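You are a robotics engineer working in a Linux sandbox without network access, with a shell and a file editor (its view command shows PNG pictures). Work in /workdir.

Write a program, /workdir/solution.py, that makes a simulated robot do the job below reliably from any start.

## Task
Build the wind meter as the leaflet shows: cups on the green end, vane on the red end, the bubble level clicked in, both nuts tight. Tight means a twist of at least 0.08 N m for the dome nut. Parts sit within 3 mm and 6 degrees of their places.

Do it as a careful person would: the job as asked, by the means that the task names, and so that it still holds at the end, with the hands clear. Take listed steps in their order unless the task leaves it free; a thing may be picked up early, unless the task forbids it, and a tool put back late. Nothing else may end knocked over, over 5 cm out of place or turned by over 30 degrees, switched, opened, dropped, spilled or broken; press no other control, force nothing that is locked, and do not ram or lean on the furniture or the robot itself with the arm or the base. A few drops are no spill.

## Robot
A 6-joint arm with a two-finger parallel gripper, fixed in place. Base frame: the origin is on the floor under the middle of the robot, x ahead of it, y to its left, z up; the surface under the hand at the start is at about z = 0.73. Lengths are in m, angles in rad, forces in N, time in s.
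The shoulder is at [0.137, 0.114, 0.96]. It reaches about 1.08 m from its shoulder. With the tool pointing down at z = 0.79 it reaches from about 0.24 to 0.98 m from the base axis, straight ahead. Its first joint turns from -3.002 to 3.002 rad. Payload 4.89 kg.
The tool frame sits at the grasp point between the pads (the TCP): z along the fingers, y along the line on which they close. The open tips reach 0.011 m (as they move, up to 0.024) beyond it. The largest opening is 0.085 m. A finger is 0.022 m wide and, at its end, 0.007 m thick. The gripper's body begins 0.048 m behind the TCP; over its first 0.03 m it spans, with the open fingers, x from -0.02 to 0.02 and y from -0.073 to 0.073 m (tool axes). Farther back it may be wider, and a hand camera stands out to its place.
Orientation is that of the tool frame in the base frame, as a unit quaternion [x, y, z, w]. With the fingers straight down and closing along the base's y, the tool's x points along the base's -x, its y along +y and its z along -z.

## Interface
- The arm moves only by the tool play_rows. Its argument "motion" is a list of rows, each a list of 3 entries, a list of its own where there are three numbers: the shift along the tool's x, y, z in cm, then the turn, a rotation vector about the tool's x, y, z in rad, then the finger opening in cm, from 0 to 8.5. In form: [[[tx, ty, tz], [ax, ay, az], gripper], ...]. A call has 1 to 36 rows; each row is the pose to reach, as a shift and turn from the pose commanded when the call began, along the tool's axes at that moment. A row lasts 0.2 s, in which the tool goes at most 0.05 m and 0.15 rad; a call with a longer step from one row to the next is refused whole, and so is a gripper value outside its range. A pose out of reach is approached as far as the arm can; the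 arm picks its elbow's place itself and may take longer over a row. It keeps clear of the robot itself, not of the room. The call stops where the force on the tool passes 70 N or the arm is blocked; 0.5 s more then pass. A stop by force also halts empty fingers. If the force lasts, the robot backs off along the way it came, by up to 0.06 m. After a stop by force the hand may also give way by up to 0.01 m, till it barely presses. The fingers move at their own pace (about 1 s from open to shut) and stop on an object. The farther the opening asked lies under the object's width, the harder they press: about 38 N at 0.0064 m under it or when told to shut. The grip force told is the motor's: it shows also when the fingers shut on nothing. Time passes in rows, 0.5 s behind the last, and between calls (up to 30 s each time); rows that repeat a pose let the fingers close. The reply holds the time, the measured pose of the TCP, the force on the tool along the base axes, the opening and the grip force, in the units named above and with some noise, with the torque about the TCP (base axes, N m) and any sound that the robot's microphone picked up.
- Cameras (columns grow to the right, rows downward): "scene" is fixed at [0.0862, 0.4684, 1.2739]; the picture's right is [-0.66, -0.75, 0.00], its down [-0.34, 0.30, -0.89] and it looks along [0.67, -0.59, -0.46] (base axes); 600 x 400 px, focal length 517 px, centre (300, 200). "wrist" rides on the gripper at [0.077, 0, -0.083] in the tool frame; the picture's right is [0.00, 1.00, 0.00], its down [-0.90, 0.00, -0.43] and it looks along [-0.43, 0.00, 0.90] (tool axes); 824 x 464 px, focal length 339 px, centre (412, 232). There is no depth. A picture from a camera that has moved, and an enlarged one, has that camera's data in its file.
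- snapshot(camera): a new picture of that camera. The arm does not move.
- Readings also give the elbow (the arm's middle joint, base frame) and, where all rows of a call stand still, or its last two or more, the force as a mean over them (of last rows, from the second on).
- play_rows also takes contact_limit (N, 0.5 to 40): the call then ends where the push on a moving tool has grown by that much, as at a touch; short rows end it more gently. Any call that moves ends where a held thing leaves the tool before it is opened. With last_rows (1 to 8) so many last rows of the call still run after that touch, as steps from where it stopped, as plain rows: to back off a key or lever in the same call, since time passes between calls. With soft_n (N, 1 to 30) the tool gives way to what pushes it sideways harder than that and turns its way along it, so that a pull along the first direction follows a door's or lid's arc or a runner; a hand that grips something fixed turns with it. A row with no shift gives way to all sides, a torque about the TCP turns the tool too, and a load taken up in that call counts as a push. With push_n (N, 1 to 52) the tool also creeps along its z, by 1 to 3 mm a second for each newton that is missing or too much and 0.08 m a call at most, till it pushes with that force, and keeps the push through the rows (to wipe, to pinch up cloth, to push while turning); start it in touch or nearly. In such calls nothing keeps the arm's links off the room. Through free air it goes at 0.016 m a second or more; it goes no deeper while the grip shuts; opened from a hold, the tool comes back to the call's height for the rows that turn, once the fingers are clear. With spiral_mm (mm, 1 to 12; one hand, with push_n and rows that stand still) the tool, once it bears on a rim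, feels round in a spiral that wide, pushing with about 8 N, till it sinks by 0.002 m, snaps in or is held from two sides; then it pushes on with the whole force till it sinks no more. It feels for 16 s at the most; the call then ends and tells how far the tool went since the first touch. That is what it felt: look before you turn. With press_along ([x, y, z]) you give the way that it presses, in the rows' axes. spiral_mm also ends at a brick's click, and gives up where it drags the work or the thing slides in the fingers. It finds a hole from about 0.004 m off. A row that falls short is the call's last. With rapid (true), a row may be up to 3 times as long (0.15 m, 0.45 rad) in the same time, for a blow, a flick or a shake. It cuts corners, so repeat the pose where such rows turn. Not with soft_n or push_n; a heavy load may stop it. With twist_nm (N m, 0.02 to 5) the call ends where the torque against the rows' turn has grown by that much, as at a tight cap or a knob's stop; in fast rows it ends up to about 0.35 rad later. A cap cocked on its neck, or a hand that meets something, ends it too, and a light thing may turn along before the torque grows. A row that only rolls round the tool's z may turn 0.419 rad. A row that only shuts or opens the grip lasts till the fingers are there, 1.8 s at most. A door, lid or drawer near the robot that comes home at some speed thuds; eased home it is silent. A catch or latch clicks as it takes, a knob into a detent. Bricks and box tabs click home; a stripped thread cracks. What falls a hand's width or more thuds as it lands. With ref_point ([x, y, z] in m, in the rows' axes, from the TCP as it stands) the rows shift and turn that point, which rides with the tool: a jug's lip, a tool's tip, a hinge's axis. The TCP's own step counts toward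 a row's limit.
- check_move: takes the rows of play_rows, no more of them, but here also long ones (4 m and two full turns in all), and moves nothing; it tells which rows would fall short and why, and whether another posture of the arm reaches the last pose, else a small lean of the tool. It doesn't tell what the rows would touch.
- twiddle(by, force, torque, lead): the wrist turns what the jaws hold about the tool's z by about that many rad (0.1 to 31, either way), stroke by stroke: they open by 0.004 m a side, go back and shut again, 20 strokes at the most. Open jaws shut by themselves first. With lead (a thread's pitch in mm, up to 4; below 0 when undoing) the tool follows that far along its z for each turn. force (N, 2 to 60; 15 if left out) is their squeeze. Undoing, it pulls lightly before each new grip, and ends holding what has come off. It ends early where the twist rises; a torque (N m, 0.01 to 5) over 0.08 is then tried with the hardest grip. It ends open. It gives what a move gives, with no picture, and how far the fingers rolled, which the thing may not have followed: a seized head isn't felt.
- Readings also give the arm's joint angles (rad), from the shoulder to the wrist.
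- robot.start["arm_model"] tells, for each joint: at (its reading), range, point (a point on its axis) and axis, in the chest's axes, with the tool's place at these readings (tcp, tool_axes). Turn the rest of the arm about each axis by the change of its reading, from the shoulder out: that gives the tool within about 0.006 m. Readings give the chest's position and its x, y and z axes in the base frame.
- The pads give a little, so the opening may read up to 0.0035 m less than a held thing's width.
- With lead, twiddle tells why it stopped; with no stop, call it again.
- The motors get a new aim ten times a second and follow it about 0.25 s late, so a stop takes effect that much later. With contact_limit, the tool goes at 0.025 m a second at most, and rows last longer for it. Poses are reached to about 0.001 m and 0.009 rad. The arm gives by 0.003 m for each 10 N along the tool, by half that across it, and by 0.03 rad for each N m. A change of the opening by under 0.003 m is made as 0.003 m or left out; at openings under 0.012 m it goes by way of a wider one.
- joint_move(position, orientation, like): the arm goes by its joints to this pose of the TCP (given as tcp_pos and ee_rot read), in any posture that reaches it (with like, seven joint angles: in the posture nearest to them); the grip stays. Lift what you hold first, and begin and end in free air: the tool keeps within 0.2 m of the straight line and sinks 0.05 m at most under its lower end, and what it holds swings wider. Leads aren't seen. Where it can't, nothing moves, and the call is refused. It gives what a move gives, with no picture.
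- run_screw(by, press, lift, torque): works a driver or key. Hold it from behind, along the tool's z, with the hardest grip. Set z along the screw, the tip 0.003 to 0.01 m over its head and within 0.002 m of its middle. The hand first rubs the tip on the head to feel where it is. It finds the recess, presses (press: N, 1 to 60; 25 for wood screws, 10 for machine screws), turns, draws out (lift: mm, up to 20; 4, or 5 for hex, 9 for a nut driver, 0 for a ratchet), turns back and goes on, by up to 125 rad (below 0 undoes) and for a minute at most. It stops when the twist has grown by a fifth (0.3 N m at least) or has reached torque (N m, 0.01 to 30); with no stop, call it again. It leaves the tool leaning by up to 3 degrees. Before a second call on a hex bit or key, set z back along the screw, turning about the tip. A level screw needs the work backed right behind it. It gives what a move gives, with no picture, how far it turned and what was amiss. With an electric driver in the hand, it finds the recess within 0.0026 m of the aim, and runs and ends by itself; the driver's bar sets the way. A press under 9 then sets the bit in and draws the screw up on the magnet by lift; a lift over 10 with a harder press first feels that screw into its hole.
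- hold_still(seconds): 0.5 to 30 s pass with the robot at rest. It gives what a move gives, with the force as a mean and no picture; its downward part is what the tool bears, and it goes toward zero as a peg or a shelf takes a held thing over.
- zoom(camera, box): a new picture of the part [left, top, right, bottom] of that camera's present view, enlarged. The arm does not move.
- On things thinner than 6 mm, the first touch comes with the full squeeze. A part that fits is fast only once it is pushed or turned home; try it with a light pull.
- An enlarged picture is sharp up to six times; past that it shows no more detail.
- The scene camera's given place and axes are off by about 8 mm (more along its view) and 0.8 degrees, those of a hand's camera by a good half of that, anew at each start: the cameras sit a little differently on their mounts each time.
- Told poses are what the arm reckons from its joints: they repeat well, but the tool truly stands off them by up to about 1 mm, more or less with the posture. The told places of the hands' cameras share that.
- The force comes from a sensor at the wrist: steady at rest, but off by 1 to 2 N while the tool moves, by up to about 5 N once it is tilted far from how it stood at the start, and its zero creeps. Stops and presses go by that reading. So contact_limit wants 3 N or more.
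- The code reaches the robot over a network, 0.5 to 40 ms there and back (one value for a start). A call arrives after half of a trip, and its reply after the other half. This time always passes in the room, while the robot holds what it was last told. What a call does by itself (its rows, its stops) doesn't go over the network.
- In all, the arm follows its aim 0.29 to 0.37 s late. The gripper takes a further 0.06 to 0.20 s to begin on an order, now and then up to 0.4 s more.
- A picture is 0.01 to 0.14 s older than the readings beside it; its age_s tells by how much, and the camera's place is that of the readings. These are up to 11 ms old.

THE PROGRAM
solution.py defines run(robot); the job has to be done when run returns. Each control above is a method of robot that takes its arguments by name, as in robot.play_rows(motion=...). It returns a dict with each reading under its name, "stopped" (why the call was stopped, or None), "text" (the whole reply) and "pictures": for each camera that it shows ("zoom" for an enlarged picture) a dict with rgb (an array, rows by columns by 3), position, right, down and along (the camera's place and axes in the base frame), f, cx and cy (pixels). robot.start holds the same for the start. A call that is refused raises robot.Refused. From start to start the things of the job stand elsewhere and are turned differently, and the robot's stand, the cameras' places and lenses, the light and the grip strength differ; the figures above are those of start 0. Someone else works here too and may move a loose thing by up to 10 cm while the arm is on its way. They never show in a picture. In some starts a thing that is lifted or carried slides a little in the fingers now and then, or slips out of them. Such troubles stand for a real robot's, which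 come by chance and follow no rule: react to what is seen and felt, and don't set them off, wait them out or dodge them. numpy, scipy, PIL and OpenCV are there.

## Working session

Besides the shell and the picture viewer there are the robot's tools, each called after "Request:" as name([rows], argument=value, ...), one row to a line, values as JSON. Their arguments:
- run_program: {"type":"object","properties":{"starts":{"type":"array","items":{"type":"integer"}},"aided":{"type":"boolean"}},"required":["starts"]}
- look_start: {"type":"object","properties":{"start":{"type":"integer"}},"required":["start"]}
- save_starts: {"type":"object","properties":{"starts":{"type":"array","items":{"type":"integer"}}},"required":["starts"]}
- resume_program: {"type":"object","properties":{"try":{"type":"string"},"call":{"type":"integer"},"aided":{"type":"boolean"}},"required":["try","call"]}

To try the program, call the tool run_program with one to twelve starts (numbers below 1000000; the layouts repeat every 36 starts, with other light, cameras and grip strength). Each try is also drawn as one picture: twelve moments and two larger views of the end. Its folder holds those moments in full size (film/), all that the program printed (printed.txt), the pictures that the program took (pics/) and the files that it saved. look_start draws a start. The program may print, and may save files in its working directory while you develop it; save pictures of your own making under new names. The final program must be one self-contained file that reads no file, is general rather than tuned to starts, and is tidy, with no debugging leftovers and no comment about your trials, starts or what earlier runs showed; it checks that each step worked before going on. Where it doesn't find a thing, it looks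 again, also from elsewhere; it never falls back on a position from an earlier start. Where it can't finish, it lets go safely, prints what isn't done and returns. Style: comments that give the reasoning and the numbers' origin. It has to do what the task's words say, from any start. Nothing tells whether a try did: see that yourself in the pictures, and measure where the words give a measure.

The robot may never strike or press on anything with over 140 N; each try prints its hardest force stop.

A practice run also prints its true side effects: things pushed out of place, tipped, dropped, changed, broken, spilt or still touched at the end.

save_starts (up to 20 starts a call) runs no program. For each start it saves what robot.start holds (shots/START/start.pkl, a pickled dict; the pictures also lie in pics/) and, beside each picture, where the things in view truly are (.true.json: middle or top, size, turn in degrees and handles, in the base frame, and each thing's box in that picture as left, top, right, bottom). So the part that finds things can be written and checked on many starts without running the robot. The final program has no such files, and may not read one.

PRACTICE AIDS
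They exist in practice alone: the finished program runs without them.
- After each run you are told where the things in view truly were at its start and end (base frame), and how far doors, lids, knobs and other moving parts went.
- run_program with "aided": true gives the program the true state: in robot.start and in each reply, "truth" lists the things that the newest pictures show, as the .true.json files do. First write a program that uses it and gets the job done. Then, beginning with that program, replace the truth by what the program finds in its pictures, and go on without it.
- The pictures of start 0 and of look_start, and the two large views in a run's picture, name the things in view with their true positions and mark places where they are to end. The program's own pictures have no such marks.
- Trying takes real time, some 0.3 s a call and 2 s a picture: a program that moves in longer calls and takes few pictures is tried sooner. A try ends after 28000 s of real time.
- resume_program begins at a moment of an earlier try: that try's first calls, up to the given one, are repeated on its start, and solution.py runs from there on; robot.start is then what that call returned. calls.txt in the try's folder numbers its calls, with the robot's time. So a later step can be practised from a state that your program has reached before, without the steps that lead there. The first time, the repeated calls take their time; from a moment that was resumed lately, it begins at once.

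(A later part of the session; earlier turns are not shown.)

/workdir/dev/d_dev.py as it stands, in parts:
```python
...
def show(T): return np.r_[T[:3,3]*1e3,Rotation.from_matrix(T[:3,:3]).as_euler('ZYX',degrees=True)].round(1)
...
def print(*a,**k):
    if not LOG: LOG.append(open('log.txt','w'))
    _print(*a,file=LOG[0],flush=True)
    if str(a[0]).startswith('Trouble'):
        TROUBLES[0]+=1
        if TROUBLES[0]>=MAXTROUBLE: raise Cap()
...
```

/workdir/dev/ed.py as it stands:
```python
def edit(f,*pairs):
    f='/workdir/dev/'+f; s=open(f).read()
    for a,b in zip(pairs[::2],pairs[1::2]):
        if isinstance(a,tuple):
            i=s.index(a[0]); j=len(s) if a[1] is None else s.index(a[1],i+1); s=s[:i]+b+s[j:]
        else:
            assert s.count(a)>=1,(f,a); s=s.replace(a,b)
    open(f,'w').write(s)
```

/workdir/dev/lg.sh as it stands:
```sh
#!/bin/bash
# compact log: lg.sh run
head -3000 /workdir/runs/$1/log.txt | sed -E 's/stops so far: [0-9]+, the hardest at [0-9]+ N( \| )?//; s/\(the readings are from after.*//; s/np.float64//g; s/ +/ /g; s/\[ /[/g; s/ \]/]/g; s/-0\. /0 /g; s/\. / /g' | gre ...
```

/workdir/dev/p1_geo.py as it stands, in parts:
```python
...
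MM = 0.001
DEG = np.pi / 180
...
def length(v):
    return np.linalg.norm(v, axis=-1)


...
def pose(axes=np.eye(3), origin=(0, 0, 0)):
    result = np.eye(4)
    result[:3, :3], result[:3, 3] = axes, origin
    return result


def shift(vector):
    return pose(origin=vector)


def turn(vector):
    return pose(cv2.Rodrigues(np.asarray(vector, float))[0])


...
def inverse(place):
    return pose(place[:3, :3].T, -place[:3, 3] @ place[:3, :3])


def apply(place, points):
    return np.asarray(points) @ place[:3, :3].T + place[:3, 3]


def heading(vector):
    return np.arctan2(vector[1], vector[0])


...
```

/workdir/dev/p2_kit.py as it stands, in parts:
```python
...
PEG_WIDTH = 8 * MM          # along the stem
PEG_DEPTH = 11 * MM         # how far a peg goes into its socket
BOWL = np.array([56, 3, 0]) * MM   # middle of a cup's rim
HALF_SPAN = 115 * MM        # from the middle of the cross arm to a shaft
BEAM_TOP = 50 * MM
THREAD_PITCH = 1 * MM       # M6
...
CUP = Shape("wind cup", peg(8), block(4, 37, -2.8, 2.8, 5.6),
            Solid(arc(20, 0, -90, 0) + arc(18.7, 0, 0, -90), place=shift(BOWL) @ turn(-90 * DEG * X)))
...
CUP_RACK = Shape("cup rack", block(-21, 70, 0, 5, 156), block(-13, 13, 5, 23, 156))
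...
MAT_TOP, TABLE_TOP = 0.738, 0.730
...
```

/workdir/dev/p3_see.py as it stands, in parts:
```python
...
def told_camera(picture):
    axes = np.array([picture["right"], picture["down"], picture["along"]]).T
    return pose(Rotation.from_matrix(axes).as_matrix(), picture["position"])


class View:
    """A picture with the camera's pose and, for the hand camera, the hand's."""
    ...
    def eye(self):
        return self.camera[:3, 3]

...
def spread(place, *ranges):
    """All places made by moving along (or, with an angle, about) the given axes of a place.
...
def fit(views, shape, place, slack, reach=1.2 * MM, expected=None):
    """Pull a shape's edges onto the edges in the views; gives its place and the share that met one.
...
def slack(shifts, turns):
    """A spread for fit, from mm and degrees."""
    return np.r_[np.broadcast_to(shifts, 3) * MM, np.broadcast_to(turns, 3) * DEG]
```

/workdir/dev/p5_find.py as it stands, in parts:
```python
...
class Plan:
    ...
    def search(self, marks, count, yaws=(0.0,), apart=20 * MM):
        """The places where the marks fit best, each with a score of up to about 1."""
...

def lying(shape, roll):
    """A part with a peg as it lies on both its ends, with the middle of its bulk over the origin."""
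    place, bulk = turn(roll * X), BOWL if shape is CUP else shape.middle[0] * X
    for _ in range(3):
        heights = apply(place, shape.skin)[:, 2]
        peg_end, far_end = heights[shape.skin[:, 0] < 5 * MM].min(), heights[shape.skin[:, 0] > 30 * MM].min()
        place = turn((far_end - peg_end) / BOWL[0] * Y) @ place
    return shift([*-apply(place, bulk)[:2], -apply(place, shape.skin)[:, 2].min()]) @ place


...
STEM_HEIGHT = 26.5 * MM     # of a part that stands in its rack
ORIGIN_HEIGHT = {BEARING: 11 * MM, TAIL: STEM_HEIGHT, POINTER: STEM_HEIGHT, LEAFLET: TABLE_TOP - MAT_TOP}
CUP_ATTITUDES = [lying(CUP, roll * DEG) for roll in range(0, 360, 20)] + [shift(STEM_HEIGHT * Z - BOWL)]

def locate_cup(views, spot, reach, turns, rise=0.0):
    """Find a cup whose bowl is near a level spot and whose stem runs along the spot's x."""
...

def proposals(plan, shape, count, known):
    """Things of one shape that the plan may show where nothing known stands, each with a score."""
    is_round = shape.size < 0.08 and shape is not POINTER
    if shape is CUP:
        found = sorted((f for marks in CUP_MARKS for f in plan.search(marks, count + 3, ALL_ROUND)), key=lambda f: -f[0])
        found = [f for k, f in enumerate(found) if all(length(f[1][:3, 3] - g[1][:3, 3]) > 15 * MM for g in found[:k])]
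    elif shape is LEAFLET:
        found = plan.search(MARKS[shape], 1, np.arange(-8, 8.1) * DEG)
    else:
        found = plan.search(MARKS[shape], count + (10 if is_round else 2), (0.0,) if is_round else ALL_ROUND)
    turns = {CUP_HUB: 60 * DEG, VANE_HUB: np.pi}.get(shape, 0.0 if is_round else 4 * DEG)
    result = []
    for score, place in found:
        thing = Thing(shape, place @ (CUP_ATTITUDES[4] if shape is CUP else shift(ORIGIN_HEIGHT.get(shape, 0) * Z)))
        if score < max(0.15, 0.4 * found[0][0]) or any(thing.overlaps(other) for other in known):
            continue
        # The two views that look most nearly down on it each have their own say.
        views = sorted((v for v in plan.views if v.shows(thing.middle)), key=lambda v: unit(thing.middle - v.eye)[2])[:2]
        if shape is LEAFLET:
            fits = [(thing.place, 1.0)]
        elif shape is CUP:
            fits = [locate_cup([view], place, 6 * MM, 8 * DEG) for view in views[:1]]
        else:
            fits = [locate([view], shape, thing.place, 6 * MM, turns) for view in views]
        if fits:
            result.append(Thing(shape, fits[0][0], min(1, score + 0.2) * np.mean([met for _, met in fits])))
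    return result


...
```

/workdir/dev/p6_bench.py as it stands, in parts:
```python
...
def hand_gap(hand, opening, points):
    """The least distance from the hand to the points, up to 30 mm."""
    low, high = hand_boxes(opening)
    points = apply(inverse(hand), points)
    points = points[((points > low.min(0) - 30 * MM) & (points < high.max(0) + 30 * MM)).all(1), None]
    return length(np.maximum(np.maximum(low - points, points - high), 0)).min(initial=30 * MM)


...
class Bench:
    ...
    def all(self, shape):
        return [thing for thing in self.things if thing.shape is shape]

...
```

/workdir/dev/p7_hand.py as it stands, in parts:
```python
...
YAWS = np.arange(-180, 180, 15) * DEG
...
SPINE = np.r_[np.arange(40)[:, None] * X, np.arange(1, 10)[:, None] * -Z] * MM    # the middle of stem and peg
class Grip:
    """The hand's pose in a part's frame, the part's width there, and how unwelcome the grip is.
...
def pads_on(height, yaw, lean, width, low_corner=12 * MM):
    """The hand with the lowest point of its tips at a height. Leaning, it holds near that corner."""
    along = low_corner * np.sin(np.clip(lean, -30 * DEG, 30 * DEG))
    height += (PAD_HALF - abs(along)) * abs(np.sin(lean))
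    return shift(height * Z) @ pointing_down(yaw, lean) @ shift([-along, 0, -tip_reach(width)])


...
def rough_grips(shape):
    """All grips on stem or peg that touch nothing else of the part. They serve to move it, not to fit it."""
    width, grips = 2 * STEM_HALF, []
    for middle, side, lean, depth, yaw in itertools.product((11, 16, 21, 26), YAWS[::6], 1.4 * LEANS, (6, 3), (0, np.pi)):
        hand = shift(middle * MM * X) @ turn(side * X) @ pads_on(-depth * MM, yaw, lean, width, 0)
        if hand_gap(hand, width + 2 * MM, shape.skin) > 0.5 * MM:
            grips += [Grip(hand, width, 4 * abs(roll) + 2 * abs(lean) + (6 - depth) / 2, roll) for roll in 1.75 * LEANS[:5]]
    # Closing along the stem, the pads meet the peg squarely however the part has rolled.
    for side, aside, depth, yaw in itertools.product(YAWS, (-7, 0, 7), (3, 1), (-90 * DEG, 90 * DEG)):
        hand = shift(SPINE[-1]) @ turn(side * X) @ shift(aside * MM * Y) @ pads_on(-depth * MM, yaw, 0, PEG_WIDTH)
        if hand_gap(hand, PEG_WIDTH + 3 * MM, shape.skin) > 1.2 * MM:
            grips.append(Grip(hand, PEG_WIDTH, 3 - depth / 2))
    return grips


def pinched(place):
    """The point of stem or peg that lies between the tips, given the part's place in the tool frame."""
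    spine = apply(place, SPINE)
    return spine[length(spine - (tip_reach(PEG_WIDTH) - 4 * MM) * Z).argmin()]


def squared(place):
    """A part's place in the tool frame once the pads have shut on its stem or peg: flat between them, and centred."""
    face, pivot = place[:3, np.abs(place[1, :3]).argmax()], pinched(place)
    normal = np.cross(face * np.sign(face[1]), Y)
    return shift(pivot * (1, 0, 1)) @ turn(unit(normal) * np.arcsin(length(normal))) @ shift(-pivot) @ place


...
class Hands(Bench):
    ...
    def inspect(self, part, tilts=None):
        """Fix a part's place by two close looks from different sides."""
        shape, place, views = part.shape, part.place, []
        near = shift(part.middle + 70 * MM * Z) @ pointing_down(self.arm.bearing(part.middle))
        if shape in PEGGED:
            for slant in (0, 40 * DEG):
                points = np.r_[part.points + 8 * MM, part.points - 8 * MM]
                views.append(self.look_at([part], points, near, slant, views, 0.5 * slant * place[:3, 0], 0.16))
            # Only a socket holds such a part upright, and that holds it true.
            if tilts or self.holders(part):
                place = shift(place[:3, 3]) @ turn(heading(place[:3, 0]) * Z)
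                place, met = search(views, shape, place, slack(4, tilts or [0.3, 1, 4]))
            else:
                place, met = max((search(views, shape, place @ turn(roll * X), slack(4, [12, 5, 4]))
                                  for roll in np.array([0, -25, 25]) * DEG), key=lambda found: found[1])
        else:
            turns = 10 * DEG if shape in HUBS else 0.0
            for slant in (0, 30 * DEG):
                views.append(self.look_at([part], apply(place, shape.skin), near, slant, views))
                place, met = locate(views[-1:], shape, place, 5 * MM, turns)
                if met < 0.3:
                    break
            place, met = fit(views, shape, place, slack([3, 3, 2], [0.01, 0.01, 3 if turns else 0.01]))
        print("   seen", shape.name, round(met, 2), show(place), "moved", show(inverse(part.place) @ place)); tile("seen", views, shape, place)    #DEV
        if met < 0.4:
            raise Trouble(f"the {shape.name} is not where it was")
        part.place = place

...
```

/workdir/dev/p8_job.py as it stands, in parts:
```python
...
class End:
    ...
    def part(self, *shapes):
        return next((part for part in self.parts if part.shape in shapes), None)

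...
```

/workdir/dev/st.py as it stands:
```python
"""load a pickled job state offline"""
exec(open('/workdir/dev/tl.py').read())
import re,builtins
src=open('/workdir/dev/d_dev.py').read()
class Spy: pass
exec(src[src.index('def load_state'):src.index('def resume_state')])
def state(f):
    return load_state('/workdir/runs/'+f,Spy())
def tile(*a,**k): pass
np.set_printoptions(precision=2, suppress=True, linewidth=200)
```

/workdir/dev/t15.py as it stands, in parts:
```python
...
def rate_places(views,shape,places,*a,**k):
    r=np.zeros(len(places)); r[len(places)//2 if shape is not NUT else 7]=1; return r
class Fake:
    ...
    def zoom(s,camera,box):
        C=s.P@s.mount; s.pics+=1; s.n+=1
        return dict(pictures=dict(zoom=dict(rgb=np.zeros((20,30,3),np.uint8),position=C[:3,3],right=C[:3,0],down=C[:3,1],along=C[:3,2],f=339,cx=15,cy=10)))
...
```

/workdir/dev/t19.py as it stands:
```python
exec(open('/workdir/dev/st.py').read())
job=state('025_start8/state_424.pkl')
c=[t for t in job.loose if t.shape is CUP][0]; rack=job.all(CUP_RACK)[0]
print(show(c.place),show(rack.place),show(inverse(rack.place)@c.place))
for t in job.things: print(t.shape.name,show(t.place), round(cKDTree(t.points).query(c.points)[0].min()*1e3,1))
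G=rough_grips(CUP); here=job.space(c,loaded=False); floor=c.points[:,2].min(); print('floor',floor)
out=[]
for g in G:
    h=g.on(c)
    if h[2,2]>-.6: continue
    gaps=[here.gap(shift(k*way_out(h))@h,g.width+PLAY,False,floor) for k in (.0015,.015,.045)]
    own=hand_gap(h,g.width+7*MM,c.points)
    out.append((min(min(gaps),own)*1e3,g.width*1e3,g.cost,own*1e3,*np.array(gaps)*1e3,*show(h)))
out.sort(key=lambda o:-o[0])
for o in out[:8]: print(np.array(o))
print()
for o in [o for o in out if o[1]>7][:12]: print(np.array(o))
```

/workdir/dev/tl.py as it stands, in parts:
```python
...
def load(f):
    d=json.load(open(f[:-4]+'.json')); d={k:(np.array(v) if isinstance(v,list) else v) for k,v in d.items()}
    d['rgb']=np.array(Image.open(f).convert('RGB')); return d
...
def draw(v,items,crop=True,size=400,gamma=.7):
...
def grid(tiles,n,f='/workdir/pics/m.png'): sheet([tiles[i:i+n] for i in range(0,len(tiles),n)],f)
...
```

```bash
cd /workdir/dev; cp -r /workdir/dev /workdir/bak24 2>/dev/null; python - <<'E'
exec(open('ed.py').read())
edit('p7_hand.py',
'''            grips.append(Grip(hand, PEG_WIDTH, 3 - depth / 2))
    return grips
''','''            grips.append(Grip(hand, PEG_WIDTH, 3 - depth / 2))
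    return grips + (bowl_grips() if shape is CUP else [])


def bowl_grips():
    """Grips across a cup's rim. Friction of 0.3 would hold a rim that lies up to 33 degrees askew."""
    width, grips = 2 * BOWL_RADIUS, []
    for around, askew, lean, yaw in itertools.product((45, 65, 90, 115, 135), (0, 15, -15), YAWS, (0, np.pi)):
        across = shift(BOWL) @ turn((90 - around) * DEG * Y) @ turn((90 - askew) * DEG * X)
        hand = across @ turn(lean * Y) @ pads_on(-6 * MM, yaw, 0, width)
        if hand_gap(hand, width + 3 * MM, CUP.skin) > 1 * MM:
            grips.append(Grip(hand, width, 2 + abs(askew) / 15))
    return grips
''',
'''def pinched(place):
    """The point of stem or peg that lies between the tips, given the part's place in the tool frame."""
    spine = apply(place, SPINE)
''','''def pinched(place):
    """The point of stem, peg or bowl that lies between the tips, given the part's place in the tool frame."""
    spine = apply(place, np.r_[SPINE, [BOWL]])
''',
'''    """A part's place in the tool frame once the pads have shut on its stem or peg: flat between them, and centred."""
    face, pivot = place[:3, np.abs(place[1, :3]).argmax()], pinched(place)
    normal = np.cross(face * np.sign(face[1]), Y)
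''','''    """A part's place in the tool frame once the pads have shut on it: centred, and a stem or peg flat between them."""
    face, pivot = place[:3, np.abs(place[1, :3]).argmax()], pinched(place)
    normal = np.cross(face * np.sign(face[1]), Y) * (length(pivot - apply(place, BOWL)) > 1 * MM)
''')
edit('p2_kit.py','BOWL = np.array([56, 3, 0]) * MM   # middle of a cup\'s rim\n','BOWL = np.array([56, 3, 0]) * MM   # middle of a cup\'s rim\nBOWL_RADIUS = 20 * MM\n')
edit('p5_find.py',
'''def lying(shape, roll):
    """A part with a peg as it lies on both its ends, with the middle of its bulk over the origin."""''',
'''def lying(shape, roll, propped=0.0):
    """A part with a peg as it lies on both its ends, with the middle of its bulk over the origin.

    The peg's end may be propped on something higher.
    """''',
'''        place = turn((far_end - peg_end) / BOWL[0] * Y) @ place
''','''        place = turn((far_end + propped - peg_end) / BOWL[0] * Y) @ place
''',
('CUP_ATTITUDES = ','def proposals'),
'''CUP_ROLLS = np.arange(0, 360, 20) * DEG
CUP_ATTITUDES = [lying(CUP, roll) for roll in CUP_ROLLS] + [shift(STEM_HEIGHT * Z - BOWL)]
ODD_ATTITUDES = [lying(CUP, roll, propped * MM) for roll in CUP_ROLLS for propped in (-12, 11, 22)]


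def likely_cups(view, spot, reach, turns, attitudes):
    """Places for a cup whose bowl is near a level spot and whose stem runs along the spot's x, best first."""
    grain = reach / 4
    spots = spread(spot, (shift, X, reach, grain), (shift, Y, reach, grain), (turn, Z, turns, grain / BOWL[0]))
    best = []
    for attitude in attitudes:
        rates = rate_places([view], CUP, spots @ attitude, grain)
        best.append((rates.max(), spots[rates.argmax()] @ attitude))
    return [place for _, place in sorted(best, key=lambda entry: -entry[0])]


def best_of(fits):
    return max(fits, key=lambda found: found[1])


''',
'''            fits = [locate_cup([view], place, 6 * MM, 8 * DEG) for view in views[:1]]
''','''            fits = [best_of(fit([view], CUP, likely, slack(3, [12, 6, 6]), 3 * MM)
                            for likely in likely_cups(view, place, 6 * MM, 8 * DEG, CUP_ATTITUDES)[:3]) for view in views[:1]]
''')
E
grep -n "locate_cup" *.py; python t19.py | tail -22; grep -n "zoom" /workdir/runs/025_start8/calls.txt | tail -50 | head -60 | cut -c1-100; ls /workdir/runs/025_start8/pics | tail -20
```

```text
floor 0.7368798708235709
[   3.5    40.      3.      3.5     5.25   17.67   30.    745.67  163.79  772.57  -33.44    0.09 -157.  ]
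[  3.5   40.     3.     3.5    5.25  17.67  30.   745.67 163.79 772.57 146.56  -0.09 157.  ]
[  2.99  40.     3.     3.51   2.99  15.14  30.   742.77 172.59 772.19  69.79   3.77 154.08]
[   2.99   40.      3.      3.51    2.99   15.14   30.    742.77  172.59  772.19 -110.21   -3.77 -154.08]
[  2.8   40.     3.     3.5    2.8   15.22  30.   742.22 166.33 772.06 140.59  13.7  156.29]
[   2.8    40.      3.      3.5     2.8    15.22   30.    742.22  166.33  772.06  -39.41  -13.7  -156.29]
[  2.77  40.     3.     3.5    2.77  15.2   30.   749.35 161.62 772.05 152.54 -13.87 156.27]
[  2.15  40.     2.     3.5    2.15  14.14  30.   744.78 175.41 772.01  42.06   3.48 152.63]

[   3.5    40.      3.      3.5     5.25   17.67   30.    745.67  163.79  772.57  -33.44    0.09 -157.  ]
[  3.5   40.     3.     3.5    5.25  17.67  30.   745.67 163.79 772.57 146.56  -0.09 157.  ]
[  2.99  40.     3.     3.51   2.99  15.14  30.   742.77 172.59 772.19  69.79   3.77 154.08]
[   2.99   40.      3.      3.51    2.99   15.14   30.    742.77  172.59  772.19 -110.21   -3.77 -154.08]
[  2.8   40.     3.     3.5    2.8   15.22  30.   742.22 166.33 772.06 140.59  13.7  156.29]
[   2.8    40.      3.      3.5     2.8    15.22   30.    742.22  166.33  772.06  -39.41  -13.7  -156.29]
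[  2.77  40.     3.     3.5    2.77  15.2   30.   749.35 161.62 772.05 152.54 -13.87 156.27]
[  2.15  40.     2.     3.5    2.15  14.14  30.   744.78 175.41 772.01  42.06   3.48 152.63]
[   2.15   40.      2.      3.5     2.15   14.14   30.    744.78  175.41  772.01 -137.94   -3.48 -152.63]
[  2.09  40.     3.     3.51   2.09  14.23  28.84 741.52 168.48 771.97  76.38  -9.71 153.74]
[   2.09   40.      3.      3.51    2.09   14.23   28.84  741.52  168.48  771.97 -103.62    9.71 -153.74]
[  1.29  40.     2.     3.5    1.29  13.28  30.   741.76 172.35 771.77  49.    -9.84 152.24]
426:426 730.8 s zoom
428:428 733.3 s zoom
437:437 780.8 s zoom
439:439 783.6 s zoom
441:441 786.4 s zoom
443:443 788.8 s zoom
445:445 791.5 s zoom
447:447 794.3 s zoom
449:449 822.3 s zoom
451:451 826.1 s zoom
460:460 873.7 s zoom
462:462 876.5 s zoom
464:464 879.3 s zoom
466:466 881.7 s zoom
468:468 884.4 s zoom
470:470 887.2 s zoom
472:472 916.5 s zoom
474:474 920.6 s zoom
476:476 927.4 s zoom
478:478 930.0 s zoom
480:480 932.7 s zoom
482:482 935.1 s zoom
484:484 937.9 s zoom
486:486 940.7 s zoom
488:488 968.7 s zoom
490:490 972.8 s zoom
492:492 979.5 s zoom
494:494 982.3 s zoom
496:496 985.1 s zoom
498:498 987.5 s zoom
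500:500 990.3 s zoom
502:502 992.8 s zoom
504:504 1021.1 s zoom
506:506 1026.7 s zoom
508:508 1033.6 s zoom
510:510 1036.4 s zoom
512:512 1039.2 s zoom
514:514 1041.1 s zoom
516:516 1044.1 s zoom
518:518 1046.9 s zoom
520:520 1074.9 s zoom
522:522 1079.8 s zoom
524:524 1087.0 s zoom
526:526 1089.7 s zoom
528:528 1092.5 s zoom
530:530 1094.9 s zoom
532:532 1097.7 s zoom
534:534 1100.5 s zoom
536:536 1129.3 s zoom
538:538 1134.0 s zoom
569_zoom.json
569_zoom.png
571_zoom.json
571_zoom.png
573_zoom.json
573_zoom.png
575_zoom.json
575_zoom.png
577_zoom.json
577_zoom.png
579_zoom.json
579_zoom.png
581_zoom.json
581_zoom.png
583_zoom.json
583_zoom.png
585_zoom.json
585_zoom.png
588_zoom.json
588_zoom.png
```

```bash
cd /workdir/dev; python - <<'E'
exec(open('ed.py').read())
edit('p7_hand.py',
('''            else:
                place, met = max((search(views''','''        else:
            turns = 10'''),
'''            else:
                place, met = best_of(search(views, shape, place @ turn(roll * X), slack(4, [12, 5, 4]))
                                     for roll in np.array([0, -25, 25]) * DEG)
            if shape is CUP and met < 0.62 and not tilts:
                # It is black, and from afar one attitude looks much like another.
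                spot = shift([*apply(part.place, BOWL)[:2], MAT_TOP]) @ turn(heading(part.place[:3, 0]) * Z)
                likely = likely_cups(views[0], spot, 14 * MM, 18 * DEG, CUP_ATTITUDES + ODD_ATTITUDES)[:6]
                place, met = best_of([(place, met)] + [search(views, CUP, p, slack(4, [12, 8, 4])) for p in likely])
''')
E
cat > t20.py <<'E'
exec(open('/workdir/dev/st.py').read())
job=state('025_start8/state_424.pkl')
def V(n):
    d=load('/workdir/runs/025_start8/pics/%03d_zoom.png'%n); v=View(d,job.eye.correction,told_camera(d)@inverse(job.eye.mount),.085); v.covers=job.all(CUP_RACK); return v
def P(a): return shift(np.array(a[:3])*MM)@pose(Rotation.from_euler('ZYX',a[3:],degrees=True).as_matrix())
tiles=[]
for ns,seen,moved in (((449,451),[797.2,149.7,755.4,147.6,.3,-91.9],[4.4,-11.7,.1,1.5,.8,7.6]),((472,474),[798.3,159.8,759.7,154.9,8.6,-87.8],[8.3,-19.6,-.5,9.9,-.3,11.2]),((504,506),[798,156,748.9,151.2,.2,-81.3],[14.2,-10.3,9.3,1.3,5.8,14.2])):
    views=[V(n) for n in ns]; place=P(seen)@inverse(P(moved)); t0=time.time()
    spot = shift([*apply(place, BOWL)[:2], MAT_TOP]) @ turn(heading(place[:3, 0]) * Z)
    likely = likely_cups(views[0], spot, 14 * MM, 18 * DEG, CUP_ATTITUDES + ODD_ATTITUDES)[:6]; t1=time.time()
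    R=[search(views, CUP, p, slack(4, [12, 8, 4])) for p in likely]
    print(show(spot),t1-t0,time.time()-t1)
    for l,(p,m) in zip(likely,R): print('  ',show(l),show(p),round(m,2))
    tiles+=[draw(v,[(CUP,best_of(R)[0])]) for v in views]
grid(tiles,4)
E
python t20.py
```

```text
Traceback (most recent call last):
  File "/workdir/dev/t20.py", line 8, in <module>
    views=[V(n) for n in ns]; place=P(seen)@inverse(P(moved)); t0=time.time()
           ~^^^
  File "/workdir/dev/t20.py", line 4, in V
    d=load('/workdir/runs/025_start8/pics/%03d_zoom.png'%n); v=View(d,job.eye.correction,told_camera(d)@inverse(job.eye.mount),.085); v.covers=job.all(CUP_RACK); return v
  File "<string>", line 6, in load
FileNotFoundError: [Errno 2] No such file or directory: '/workdir/runs/025_start8/pics/449_zoom.json'
```

View /workdir/pics/m.png

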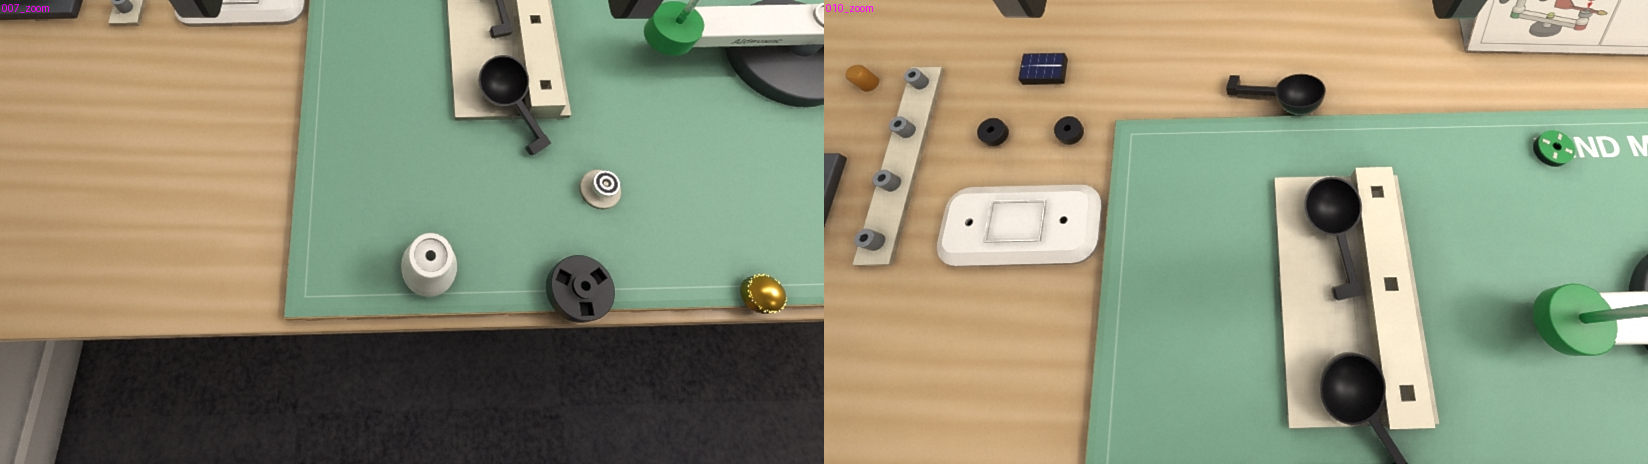

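```bash
cd /workdir/dev; ls /workdir/runs/025_start8/pics | grep png | tr '\n' ' '; grep zoom /workdir/runs/025_start8/calls.txt | tail -32 | tr '\n' ';'
```

```text
178_zoom.png 180_zoom.png 185_zoom.png 189_zoom.png 191_zoom.png 203_zoom.png 205_zoom.png 207_zoom.png 212_zoom.png 216_zoom.png 218_zoom.png 270_zoom.png 272_zoom.png 274_zoom.png 280_zoom.png 282_zoom.png 288_zoom.png 291_zoom.png 293_zoom.png 306_zoom.png 308_zoom.png 310_zoom.png 315_zoom.png 318_zoom.png 320_zoom.png 366_zoom.png 368_zoom.png 370_zoom.png 372_zoom.png 380_zoom.png 382_zoom.png 388_zoom.png 391_zoom.png 393_zoom.png 406_zoom.png 408_zoom.png 413_zoom.png 416_zoom.png 418_zoom.png 420_zoom.png 427_zoom.png 429_zoom.png 431_zoom.png 433_zoom.png 435_zoom.png 437_zoom.png 443_zoom.png 448_zoom.png 450_zoom.png 452_zoom.png 464_zoom.png 466_zoom.png 468_zoom.png 470_zoom.png 480_zoom.png 482_zoom.png 484_zoom.png 486_zoom.png 488_zoom.png 490_zoom.png 493_zoom.png 495_zoom.png 505_zoom.png 507_zoom.png 509_zoom.png 511_zoom.png 513_zoom.png 515_zoom.png 518_zoom.png 520_zoom.png 522_zoom.png 524_zoom.png 526_zoom.png 528_zoom.png 530_zoom.png 532_zoom.png 535_zoom.png 537_zoom.png 539_zoom.png 541_zoom.png 543_zoom.png 545_zoom.png 547_zoom.png 549_zoom.png 552_zoom.png 554_zoom.png 556_zoom.png 558_zoom.png 560_zoom.png 562_zoom.png 564_zoom.png 566_zoom.png 569_zoom.png 571_zoom.png 573_zoom.png 575_zoom.png 577_zoom.png 579_zoom.png 581_zoom.png 583_zoom.png 585_zoom.png 588_zoom.png 476 927.4 s zoom;478 930.0 s zoom;480 932.7 s zoom;482 935.1 s zoom;484 937.9 s zoom;486 940.7 s zoom;488 968.7 s zoom;490 972.8 s zoom;492 979.5 s zoom;494 982.3 s zoom;496 985.1 s zoom;498 987.5 s zoom;500 990.3 s zoom;502 992.8 s zoom;504 1021.1 s zoom;506 1026.7 s zoom;508 1033.6 s zoom;510 1036.4 s zoom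;512 1039.2 s zoom;514 1041.1 s zoom;516 1044.1 s zoom;518 1046.9 s zoom;520 1074.9 s zoom;522 1079.8 s zoom;524 1087.0 s zoom;526 1089.7 s zoom;528 1092.5 s zoom;530 1094.9 s zoom;532 1097.7 s zoom;534 1100.5 s zoom;536 1129.3 s zoom;538 1134.0 s zoom;
```

```bash
cd /workdir/dev; python - <<'E'
import json,glob,numpy as np
for f in sorted(glob.glob('/workdir/runs/025_start8/pics/*zoom.json')):
    if int(f.split('/')[-1][:3])>460:
        d=json.load(open(f)); print(f[-13:-10],round(d['f']),np.round(d['position'],2),end='; ')
E
```

```text
464 1140 [0.86 0.11 1.05]; 466 963 [0.76 0.11 0.99]; 468 899 [0.72 0.15 0.91]; 470 812 [0.65 0.15 0.88]; 480 508 [ 0.63 -0.35  1.11]; 482 508 [ 0.63 -0.06  1.11]; 484 508 [0.63 0.21 1.11]; 486 508 [0.81 0.22 1.1 ]; 488 508 [ 0.84 -0.06  1.11]; 490 508 [ 0.79 -0.35  1.1 ]; 493 704 [0.74 0.17 0.94]; 495 936 [0.72 0.06 0.89]; 505 508 [ 0.63 -0.35  1.11]; 507 508 [ 0.63 -0.07  1.11]; 509 508 [0.63 0.21 1.11]; 511 508 [0.81 0.21 1.1 ]; 513 508 [ 0.84 -0.06  1.11]; 515 508 [ 0.79 -0.35  1.1 ]; 518 879 [0.77 0.17 0.91]; 520 994 [0.71 0.05 0.87]; 522 508 [ 0.63 -0.35  1.11]; 524 508 [ 0.63 -0.07  1.11]; 526 508 [0.63 0.21 1.11]; 528 508 [0.81 0.21 1.1 ]; 530 508 [ 0.84 -0.06  1.11]; 532 508 [ 0.79 -0.35  1.1 ]; 535 881 [0.77 0.17 0.91]; 537 994 [0.71 0.05 0.87]; 539 508 [ 0.51 -0.35  1.06]; 541 508 [ 0.51 -0.07  1.06]; 543 508 [0.5  0.21 1.06]; 545 508 [0.71 0.22 1.06]; 547 508 [ 0.72 -0.06  1.06]; 549 508 [ 0.72 -0.35  1.06]; 552 658 [0.79 0.19 0.91]; 554 995 [0.72 0.05 0.87]; 556 508 [ 0.71 -0.35  1.12]; 558 508 [ 0.71 -0.07  1.12]; 560 508 [0.71 0.21 1.12]; 562 508 [0.81 0.21 1.1 ]; 564 508 [ 0.84 -0.07  1.11]; 566 508 [ 0.79 -0.35  1.1 ]; 569 690 [0.73 0.18 0.94]; 571 836 [0.72 0.07 0.85]; 573 508 [ 0.57 -0.35  1.09]; 575 508 [ 0.56 -0.07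  1.09]; 577 508 [0.56 0.21 1.09]; 579 508 [0.77 0.21 1.09]; 581 508 [ 0.78 -0.07  1.09]; 583 508 [ 0.78 -0.34  1.09]; 585 786 [0.79 0.19 0.93]; 588 995 [0.71 0.05 0.87]; 
```

```bash
cd /workdir/dev; sed -i 's/(449,451)/(493,495)/; s/(472,474)/(518,520)/; s/(504,506)/(552,554)/' t20.py; python t20.py
```

```text
[754.23 178.84 738.   148.64   0.     0.  ] 1.7764909267425537 4.411596298217773
   [797.9  152.73 744.86 152.22 -10.52  80.  ] [797.48 150.16 753.   147.72   0.57  78.34] 0.45
   [794.66 145.44 753.56 141.47  -1.51 100.  ] [795.03 149.7  768.74 146.22  14.57  80.79] 0.87
   [794.21 154.67 745.3  152.22 -23.1   80.  ] [797.49 150.92 748.05 148.38  -3.72  81.06] 0.42
   [799.23 152.03 755.46 152.22   0.43  80.  ] [795.04 149.71 768.74 146.23  14.57  80.78] 0.87
   [801.7  161.13 743.21 159.38 -12.24 100.  ] [797.5  150.16 752.59 147.73   0.03  78.16] 0.47
   [799.07 153.22 748.92 152.22  -6.63  60.  ] [801.38 157.98 758.34 156.73   5.59  78.13] 0.39
[755.47 182.04 738.   156.15   0.     0.  ] 1.5713543891906738 4.189754009246826
   [800.38 162.75 755.46 159.73   0.43  80.  ] [798.41 159.13 767.02 154.06  13.07  89.05] 0.84
   [798.19 158.78 765.1  152.57  10.31 100.  ] [798.41 159.13 767.04 154.06  13.08  89.05] 0.84
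   [798.49 159.76 766.93 156.15  12.19  80.  ] [798.41 159.13 767.04 154.06  13.08  89.05] 0.84
   [798.44 158.65 753.56 152.57  -1.51 100.  ] [798.41 159.13 767.02 154.07  13.06  89.06] 0.84
   [798.33 162.52 743.21 156.15 -12.24 100.  ] [799.49 158.96 761.53 154.4    8.41  89.13] 0.5
   [798.97 163.27 744.86 159.73 -10.52  80.  ] [798.41 159.13 767.01 154.06  13.05  89.05] 0.84
[763.48 182.   738.   157.1    0.     0.  ] 1.3842506408691406 4.4958906173706055
   [799.01 160.01 766.93 153.52  12.19  80.  ] [798.7  159.44 766.91 154.26  12.96  88.83] 0.7
   [797.97 156.61 755.46 149.94   0.43  80.  ] [798.7  159.44 766.89 154.27  12.95  88.83] 0.7
   [799.9  156.   744.86 149.94 -10.52  80.  ] [799.55 158.27 760.89 153.74   7.79  87.53] 0.45
   [798.78 158.96 765.1  153.52  10.31 100.  ] [798.7  159.44 766.9  154.26  12.96  88.83] 0.71
   [797.11 154.23 759.85 149.94   4.57  60.  ] [798.7  159.44 766.9  154.26  12.96  88.83] 0.71
   [798.67 161.17 771.02 157.1   16.11  60.  ] [798.7  159.44 766.91 154.27  12.97  88.83] 0.71
```

View /workdir/pics/m.png

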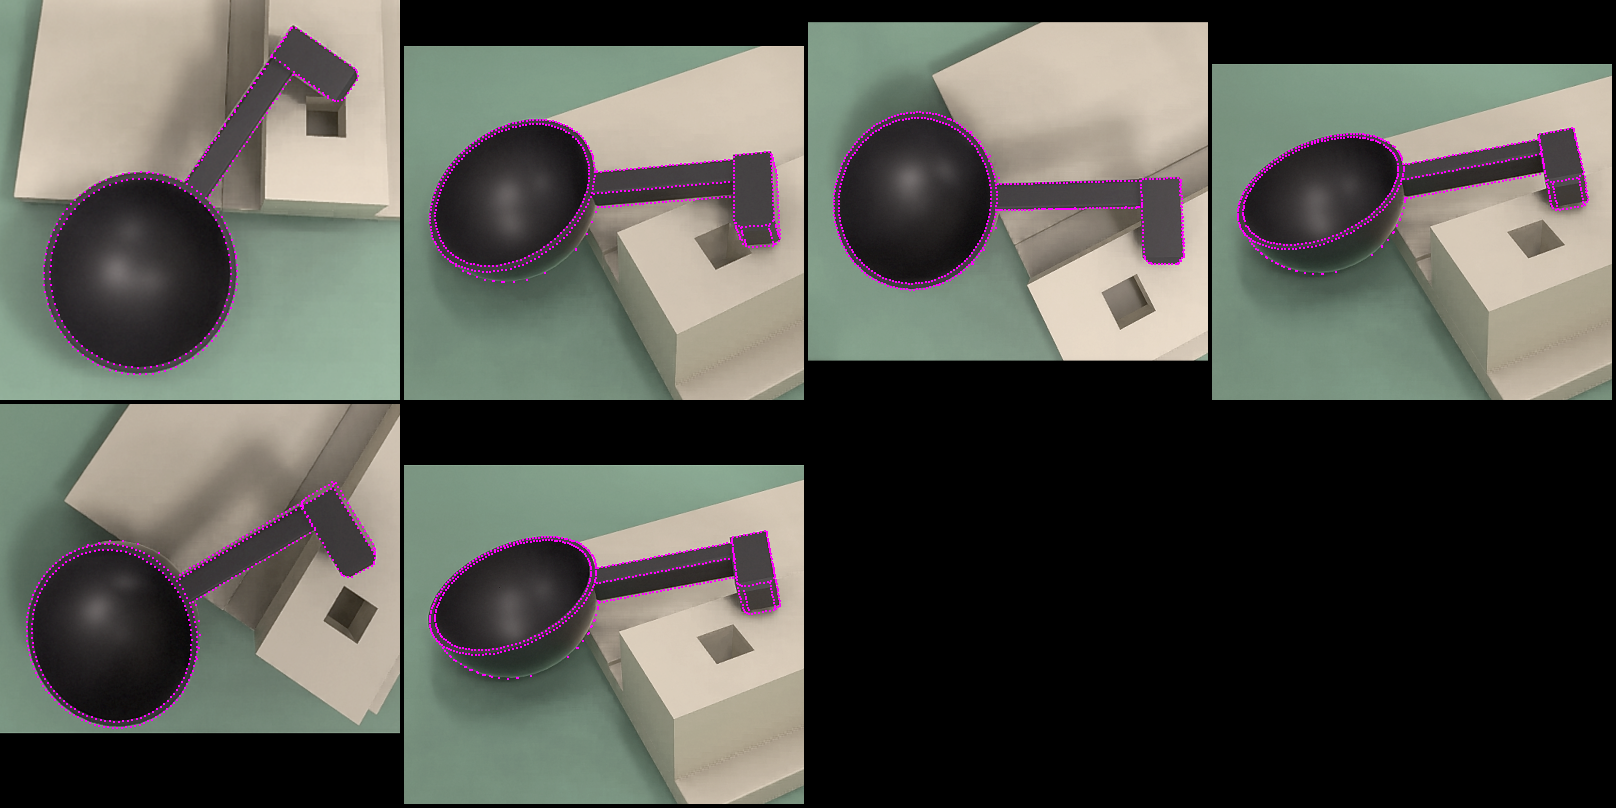

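```bash
cd /workdir/dev; grep -l "slipped out\|left the tool" /workdir/runs/*/log.txt; for r in $(grep -l "slipped out" /workdir/runs/*/log.txt | cut -d/ -f4); do echo "== $r"; ./lg.sh $r 260 | grep -B6 -A9 "slipped out"; done; grep -h SLID -B1 /workdir/runs/02*/log.txt | cut -c1-200 | head -20
```

```text
/workdir/runs/011_start16/log.txt
/workdir/runs/012_start0/log.txt
/workdir/runs/016_start0/log.txt
/workdir/runs/017_start0/log.txt
/workdir/runs/017_start17/log.txt
/workdir/runs/017_start8/log.txt
/workdir/runs/020_start8/log.txt
/workdir/runs/022_start0/log.txt
/workdir/runs/022_start3/log.txt
/workdir/runs/022_start6/log.txt
/workdir/runs/022_start8/log.txt
/workdir/runs/023_start8/log.txt
== 016_start0
 push 3.8 [0.65 4.5 16.14] [0.43 -0.11]
 push 3.3 [-0.28 5.82 19.08] [0.43 0.29]
 push 2.1 [-0.27 6.09 19.51] [-0.07 -0.01]
 push 1.7 [-2.21 7.09 21.63] [0.63 0.39]
 push 0.4 [-2.03 8.38 26.35] [0.53 0.49]
 [238 play_rows] stopped in row 3: the held thing left the tool; the commanded pose is now the measured one
TROUBLE the part slipped out of the fingers
 again 10 of 10 [('dome nut', (0.43))]
## 5 call 250 t 444.2
 grip 5.8 [0 0 24.2 135 0 180.] 14
 seen ball bearing 0.9 [652.6 -305 748.3 0.1 0 0.] moved [-0.7 0 -0.7 0 0 0.]
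 took 18.2 [0.38 -0.74 -0.57] [-3.5 -0.9 3.3 0 -0.4 0.1]
 gripped [-0.6 -1.3 0 0 0 -0.1]
 bias [0.1 -0.1 -0.2 0 0 0.]
 tip 0.98 [765 -12.1 873.2] moved [1.79 -1.23 0.02]
 in hand [0.1 0.3 -0.3 0 0 -0.1] 18.2
== 017_start17
 grip 8.5 [0 0 29.6 180 0 180.] 11
 seen bubble level 0.9 [594.8 113.4 737.6 0.1 0 0.] moved [-0.3 0.1 -0.4 0 0 0.]
 took 19.7 [-0.5 -0.28 0.47] [0.4 0.3 0.3 -0.2 0 0.]
 gripped [0.3 0.9 -0.2 0 0 0.1]
 bias [-0.6 0 0.8 0 0 -0.]
 [43 play_rows] heard: thud | stopped in row 9: the held thing left the tool; the commanded pose is now the measured one
TROUBLE the part slipped out of the fingers
 again 16 of 16 [('dome nut', (0.41))]
## 0 call 55 t 150.5
 grip 2.0 [2.8 10.5 31.1 -105 -40 -180.] 2
 seen bubble level 0.89 [816.2 -31.2 737.5 0.1 0 -0.] moved [-0.1 0.3 -0.5 0 0 -0.]
 took 19.7 [-0.06 0.96 -0.9] [0.3 0.2 -0.4 -0.2 -0.1 -0.]
 gripped [0.2 0.1 0.1 0 -0.1 0.]
 bias [0 0 0 0 0 -0.]
 tip 0.5 [744.9 -7.9 873.4] moved [0.11 -0.12 -0.25]
 tip 0.82 [888.7 -187.1 851.2] moved [-0.16 -0.08 -0.39]
--
 grip 9.5 [0 0 26.5 150 0 -180.] 9
 seen dome nut 0.92 [602.9 -192.1 737.4 0.1 0 -0.] moved [0.4 0 -0.6 0 0 0.]
 took 22.8 [0.01 -1.15 -0.29] [0.2 -0.2 -0.7 0.2 0 0.]
 gripped [0.4 0.3 -0.2 0 0.1 0.]
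 bias [-0.3 0.2 0.5 0 0 -0.]
 [542 play_rows] stopped in row 3: the held thing left the tool; the commanded pose is now the measured one
TROUBLE the part slipped out of the fingers
 again 5 of 5 []
## 11 call 554 t 942.8
 grip 9.5 [0 0 26.5 150 0 -180.] 9
 seen dome nut 0.92 [608.9 -184.3 737.1 0.1 0 -0.] moved [0.9 -0.7 -0.9 0 0 -0.]
 took 22.8 [1.18 -1.65 1.22] [0.2 -0.4 -0.1 0 -0.1 -0.]
 gripped [0.5 0 -0.1 0 0.1 0.]
 bias [-0.1 0.1 0.3 0 -0.1 -0.]
 tip 0.93 [892.8 -180.5 852.1] moved [0.4 -0.46 -0.01]
 in hand [0.1 -0.2 0.1 0 0 0.] 22.8
--
 [605 play_rows] stopped in row 10: CONTACT
 lowered [0.2 -0.5 7.5 0 0 0.1] [1.67 -1.83 0.28]
 push 7.4 [1.12 -1.74 6.02] [0.03 -0.6]
 push 7.2 [0.56 -1.51 10.46] [0.23 -0.6]
 push 6.5 [0.28 -1.91 13.52] [0.83 -1.]
 [611 play_rows] stopped in row 3: the held thing left the tool; the commanded pose is now the measured one
TROUBLE the part slipped out of the fingers
 again 4 of 4 []
## 12 call 623 t 1218.4
 seen wind cup 0.73 [686.1 3 743.3 -49.3 -12.2 137.] moved [0.7 2.5 -1.4 2.3 1.1 -3.]
TROUBLE there is no room to hold the wind cup
 again 4 of 4 []
## 12 call 639 t 1266.0
 seen wind cup 0.7 [686 3 743 -49.3 -12.4 137.1] moved [0 1.7 -0.3 1.5 0.3 -5.1]
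TROUBLE there is no room to hold the wind cup
 again 4 of 4 []
== 022_start0
 [398 play_rows] stopped in row 4: CONTACT
 lowered [-0.1 -0.8 21.3 0 -0.3 -0.1] [-0.8 -3.3 0.2]
 [400 play_rows] stopped in row 4: CONTACT
 lowered [1.4 0.1 21.1 0 -0.1 -0.] [-0.1 0.2 -0.2]
Trouble: the vane hub does not go into its place
 [406 play_rows] heard: thud | stopped in row 7: the held thing left the tool; the commanded pose is now the measured one
Trouble: the part slipped out of the fingers
 again 8 of 8 []
 seen vane hub 0.62 [650.8 15.4 737.1 -13.1 0 -0.] moved [0 0.2 -0.9 -0.4 0 -0.]
 grip 9.2 [0 0 25.2 -120 0 -180.] 0
 took 41.4 [0.12 -0.98 1.28] [-0.1 0.3 -0.7 -0.2 0.1 -0.]
 gripped 0.64 [0.2 0.3 0 0 0 0.]
 tip 0.96 [763.1 -238.4 851.3] moved [-0.41 -0.23 0.03]
 in hand 0.71 [0 0 0 0 0 0.] 0.71 [0 0 0 0 0 0.] 41.4
 [434 play_rows] stopped in row 12: CONTACT
 lowered [0.4 -0.4 20.5 0.2 0 0.1] [0.7 -0.9 -1.]
--
 sits [0.6 0 -0.2 0 6 3.8]
## 12 plug the second cup in call 564 t 1068.1 wall 1714
 seen wind cup 0.66 [731.8 89.9 764.8 89.9 1.1 2.8] moved [0 0.1 1.5 0.3 -4.2 -0.3]
 grip 5.6 [16 0 21.9 180 0 180.] 12
 took 6.1 [0.38 -1.63 -0.2] [0 0.2 -0.2 0.2 0.1 -0.1]
 [575 play_rows] stopped in row 7: the held thing left the tool; the commanded pose is now the measured one
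Trouble: the part slipped out of the fingers
 again 6 of 6 [('wind cup', (0.42))]
 seen wind cup 0.65 [810.1 -26 742 103.1 -12.7 90.2] moved [-0.2 -0.8 0 5.3 -0.4 9.5]
 seen wind cup 0.8 [874.5 258.2 741.9 166.6 -12.3 90.2] moved [2 4.3 -1.4 2.2 1.3 -2.3]
 grip 3.1 [22 19.2 0 -180 0 -90.] 12
 took 6.1 [0.82 -0.14 -0.17] [-0.1 -0.1 0.4 0 -0.1 -0.1]
 rotor 0.55 [763.6 -10.1 842.9 79.1 0 -0.] moved [0.3 0.3 0.2 -0.6 0 -0.]
 in hand 0.76 [0 0.1 -0.5 0 0.1 -0.] 0.78 [0 0.1 -0.6 0 0.1 -0.] 6.1
 [613 play_rows] stopped in row 20: CONTACT
 lowered [0.3 -0.5 -1 0.2 -0.1 0.1] [0.5 -2.8 5.]
      tile 61 held 0.16
   SLID
```

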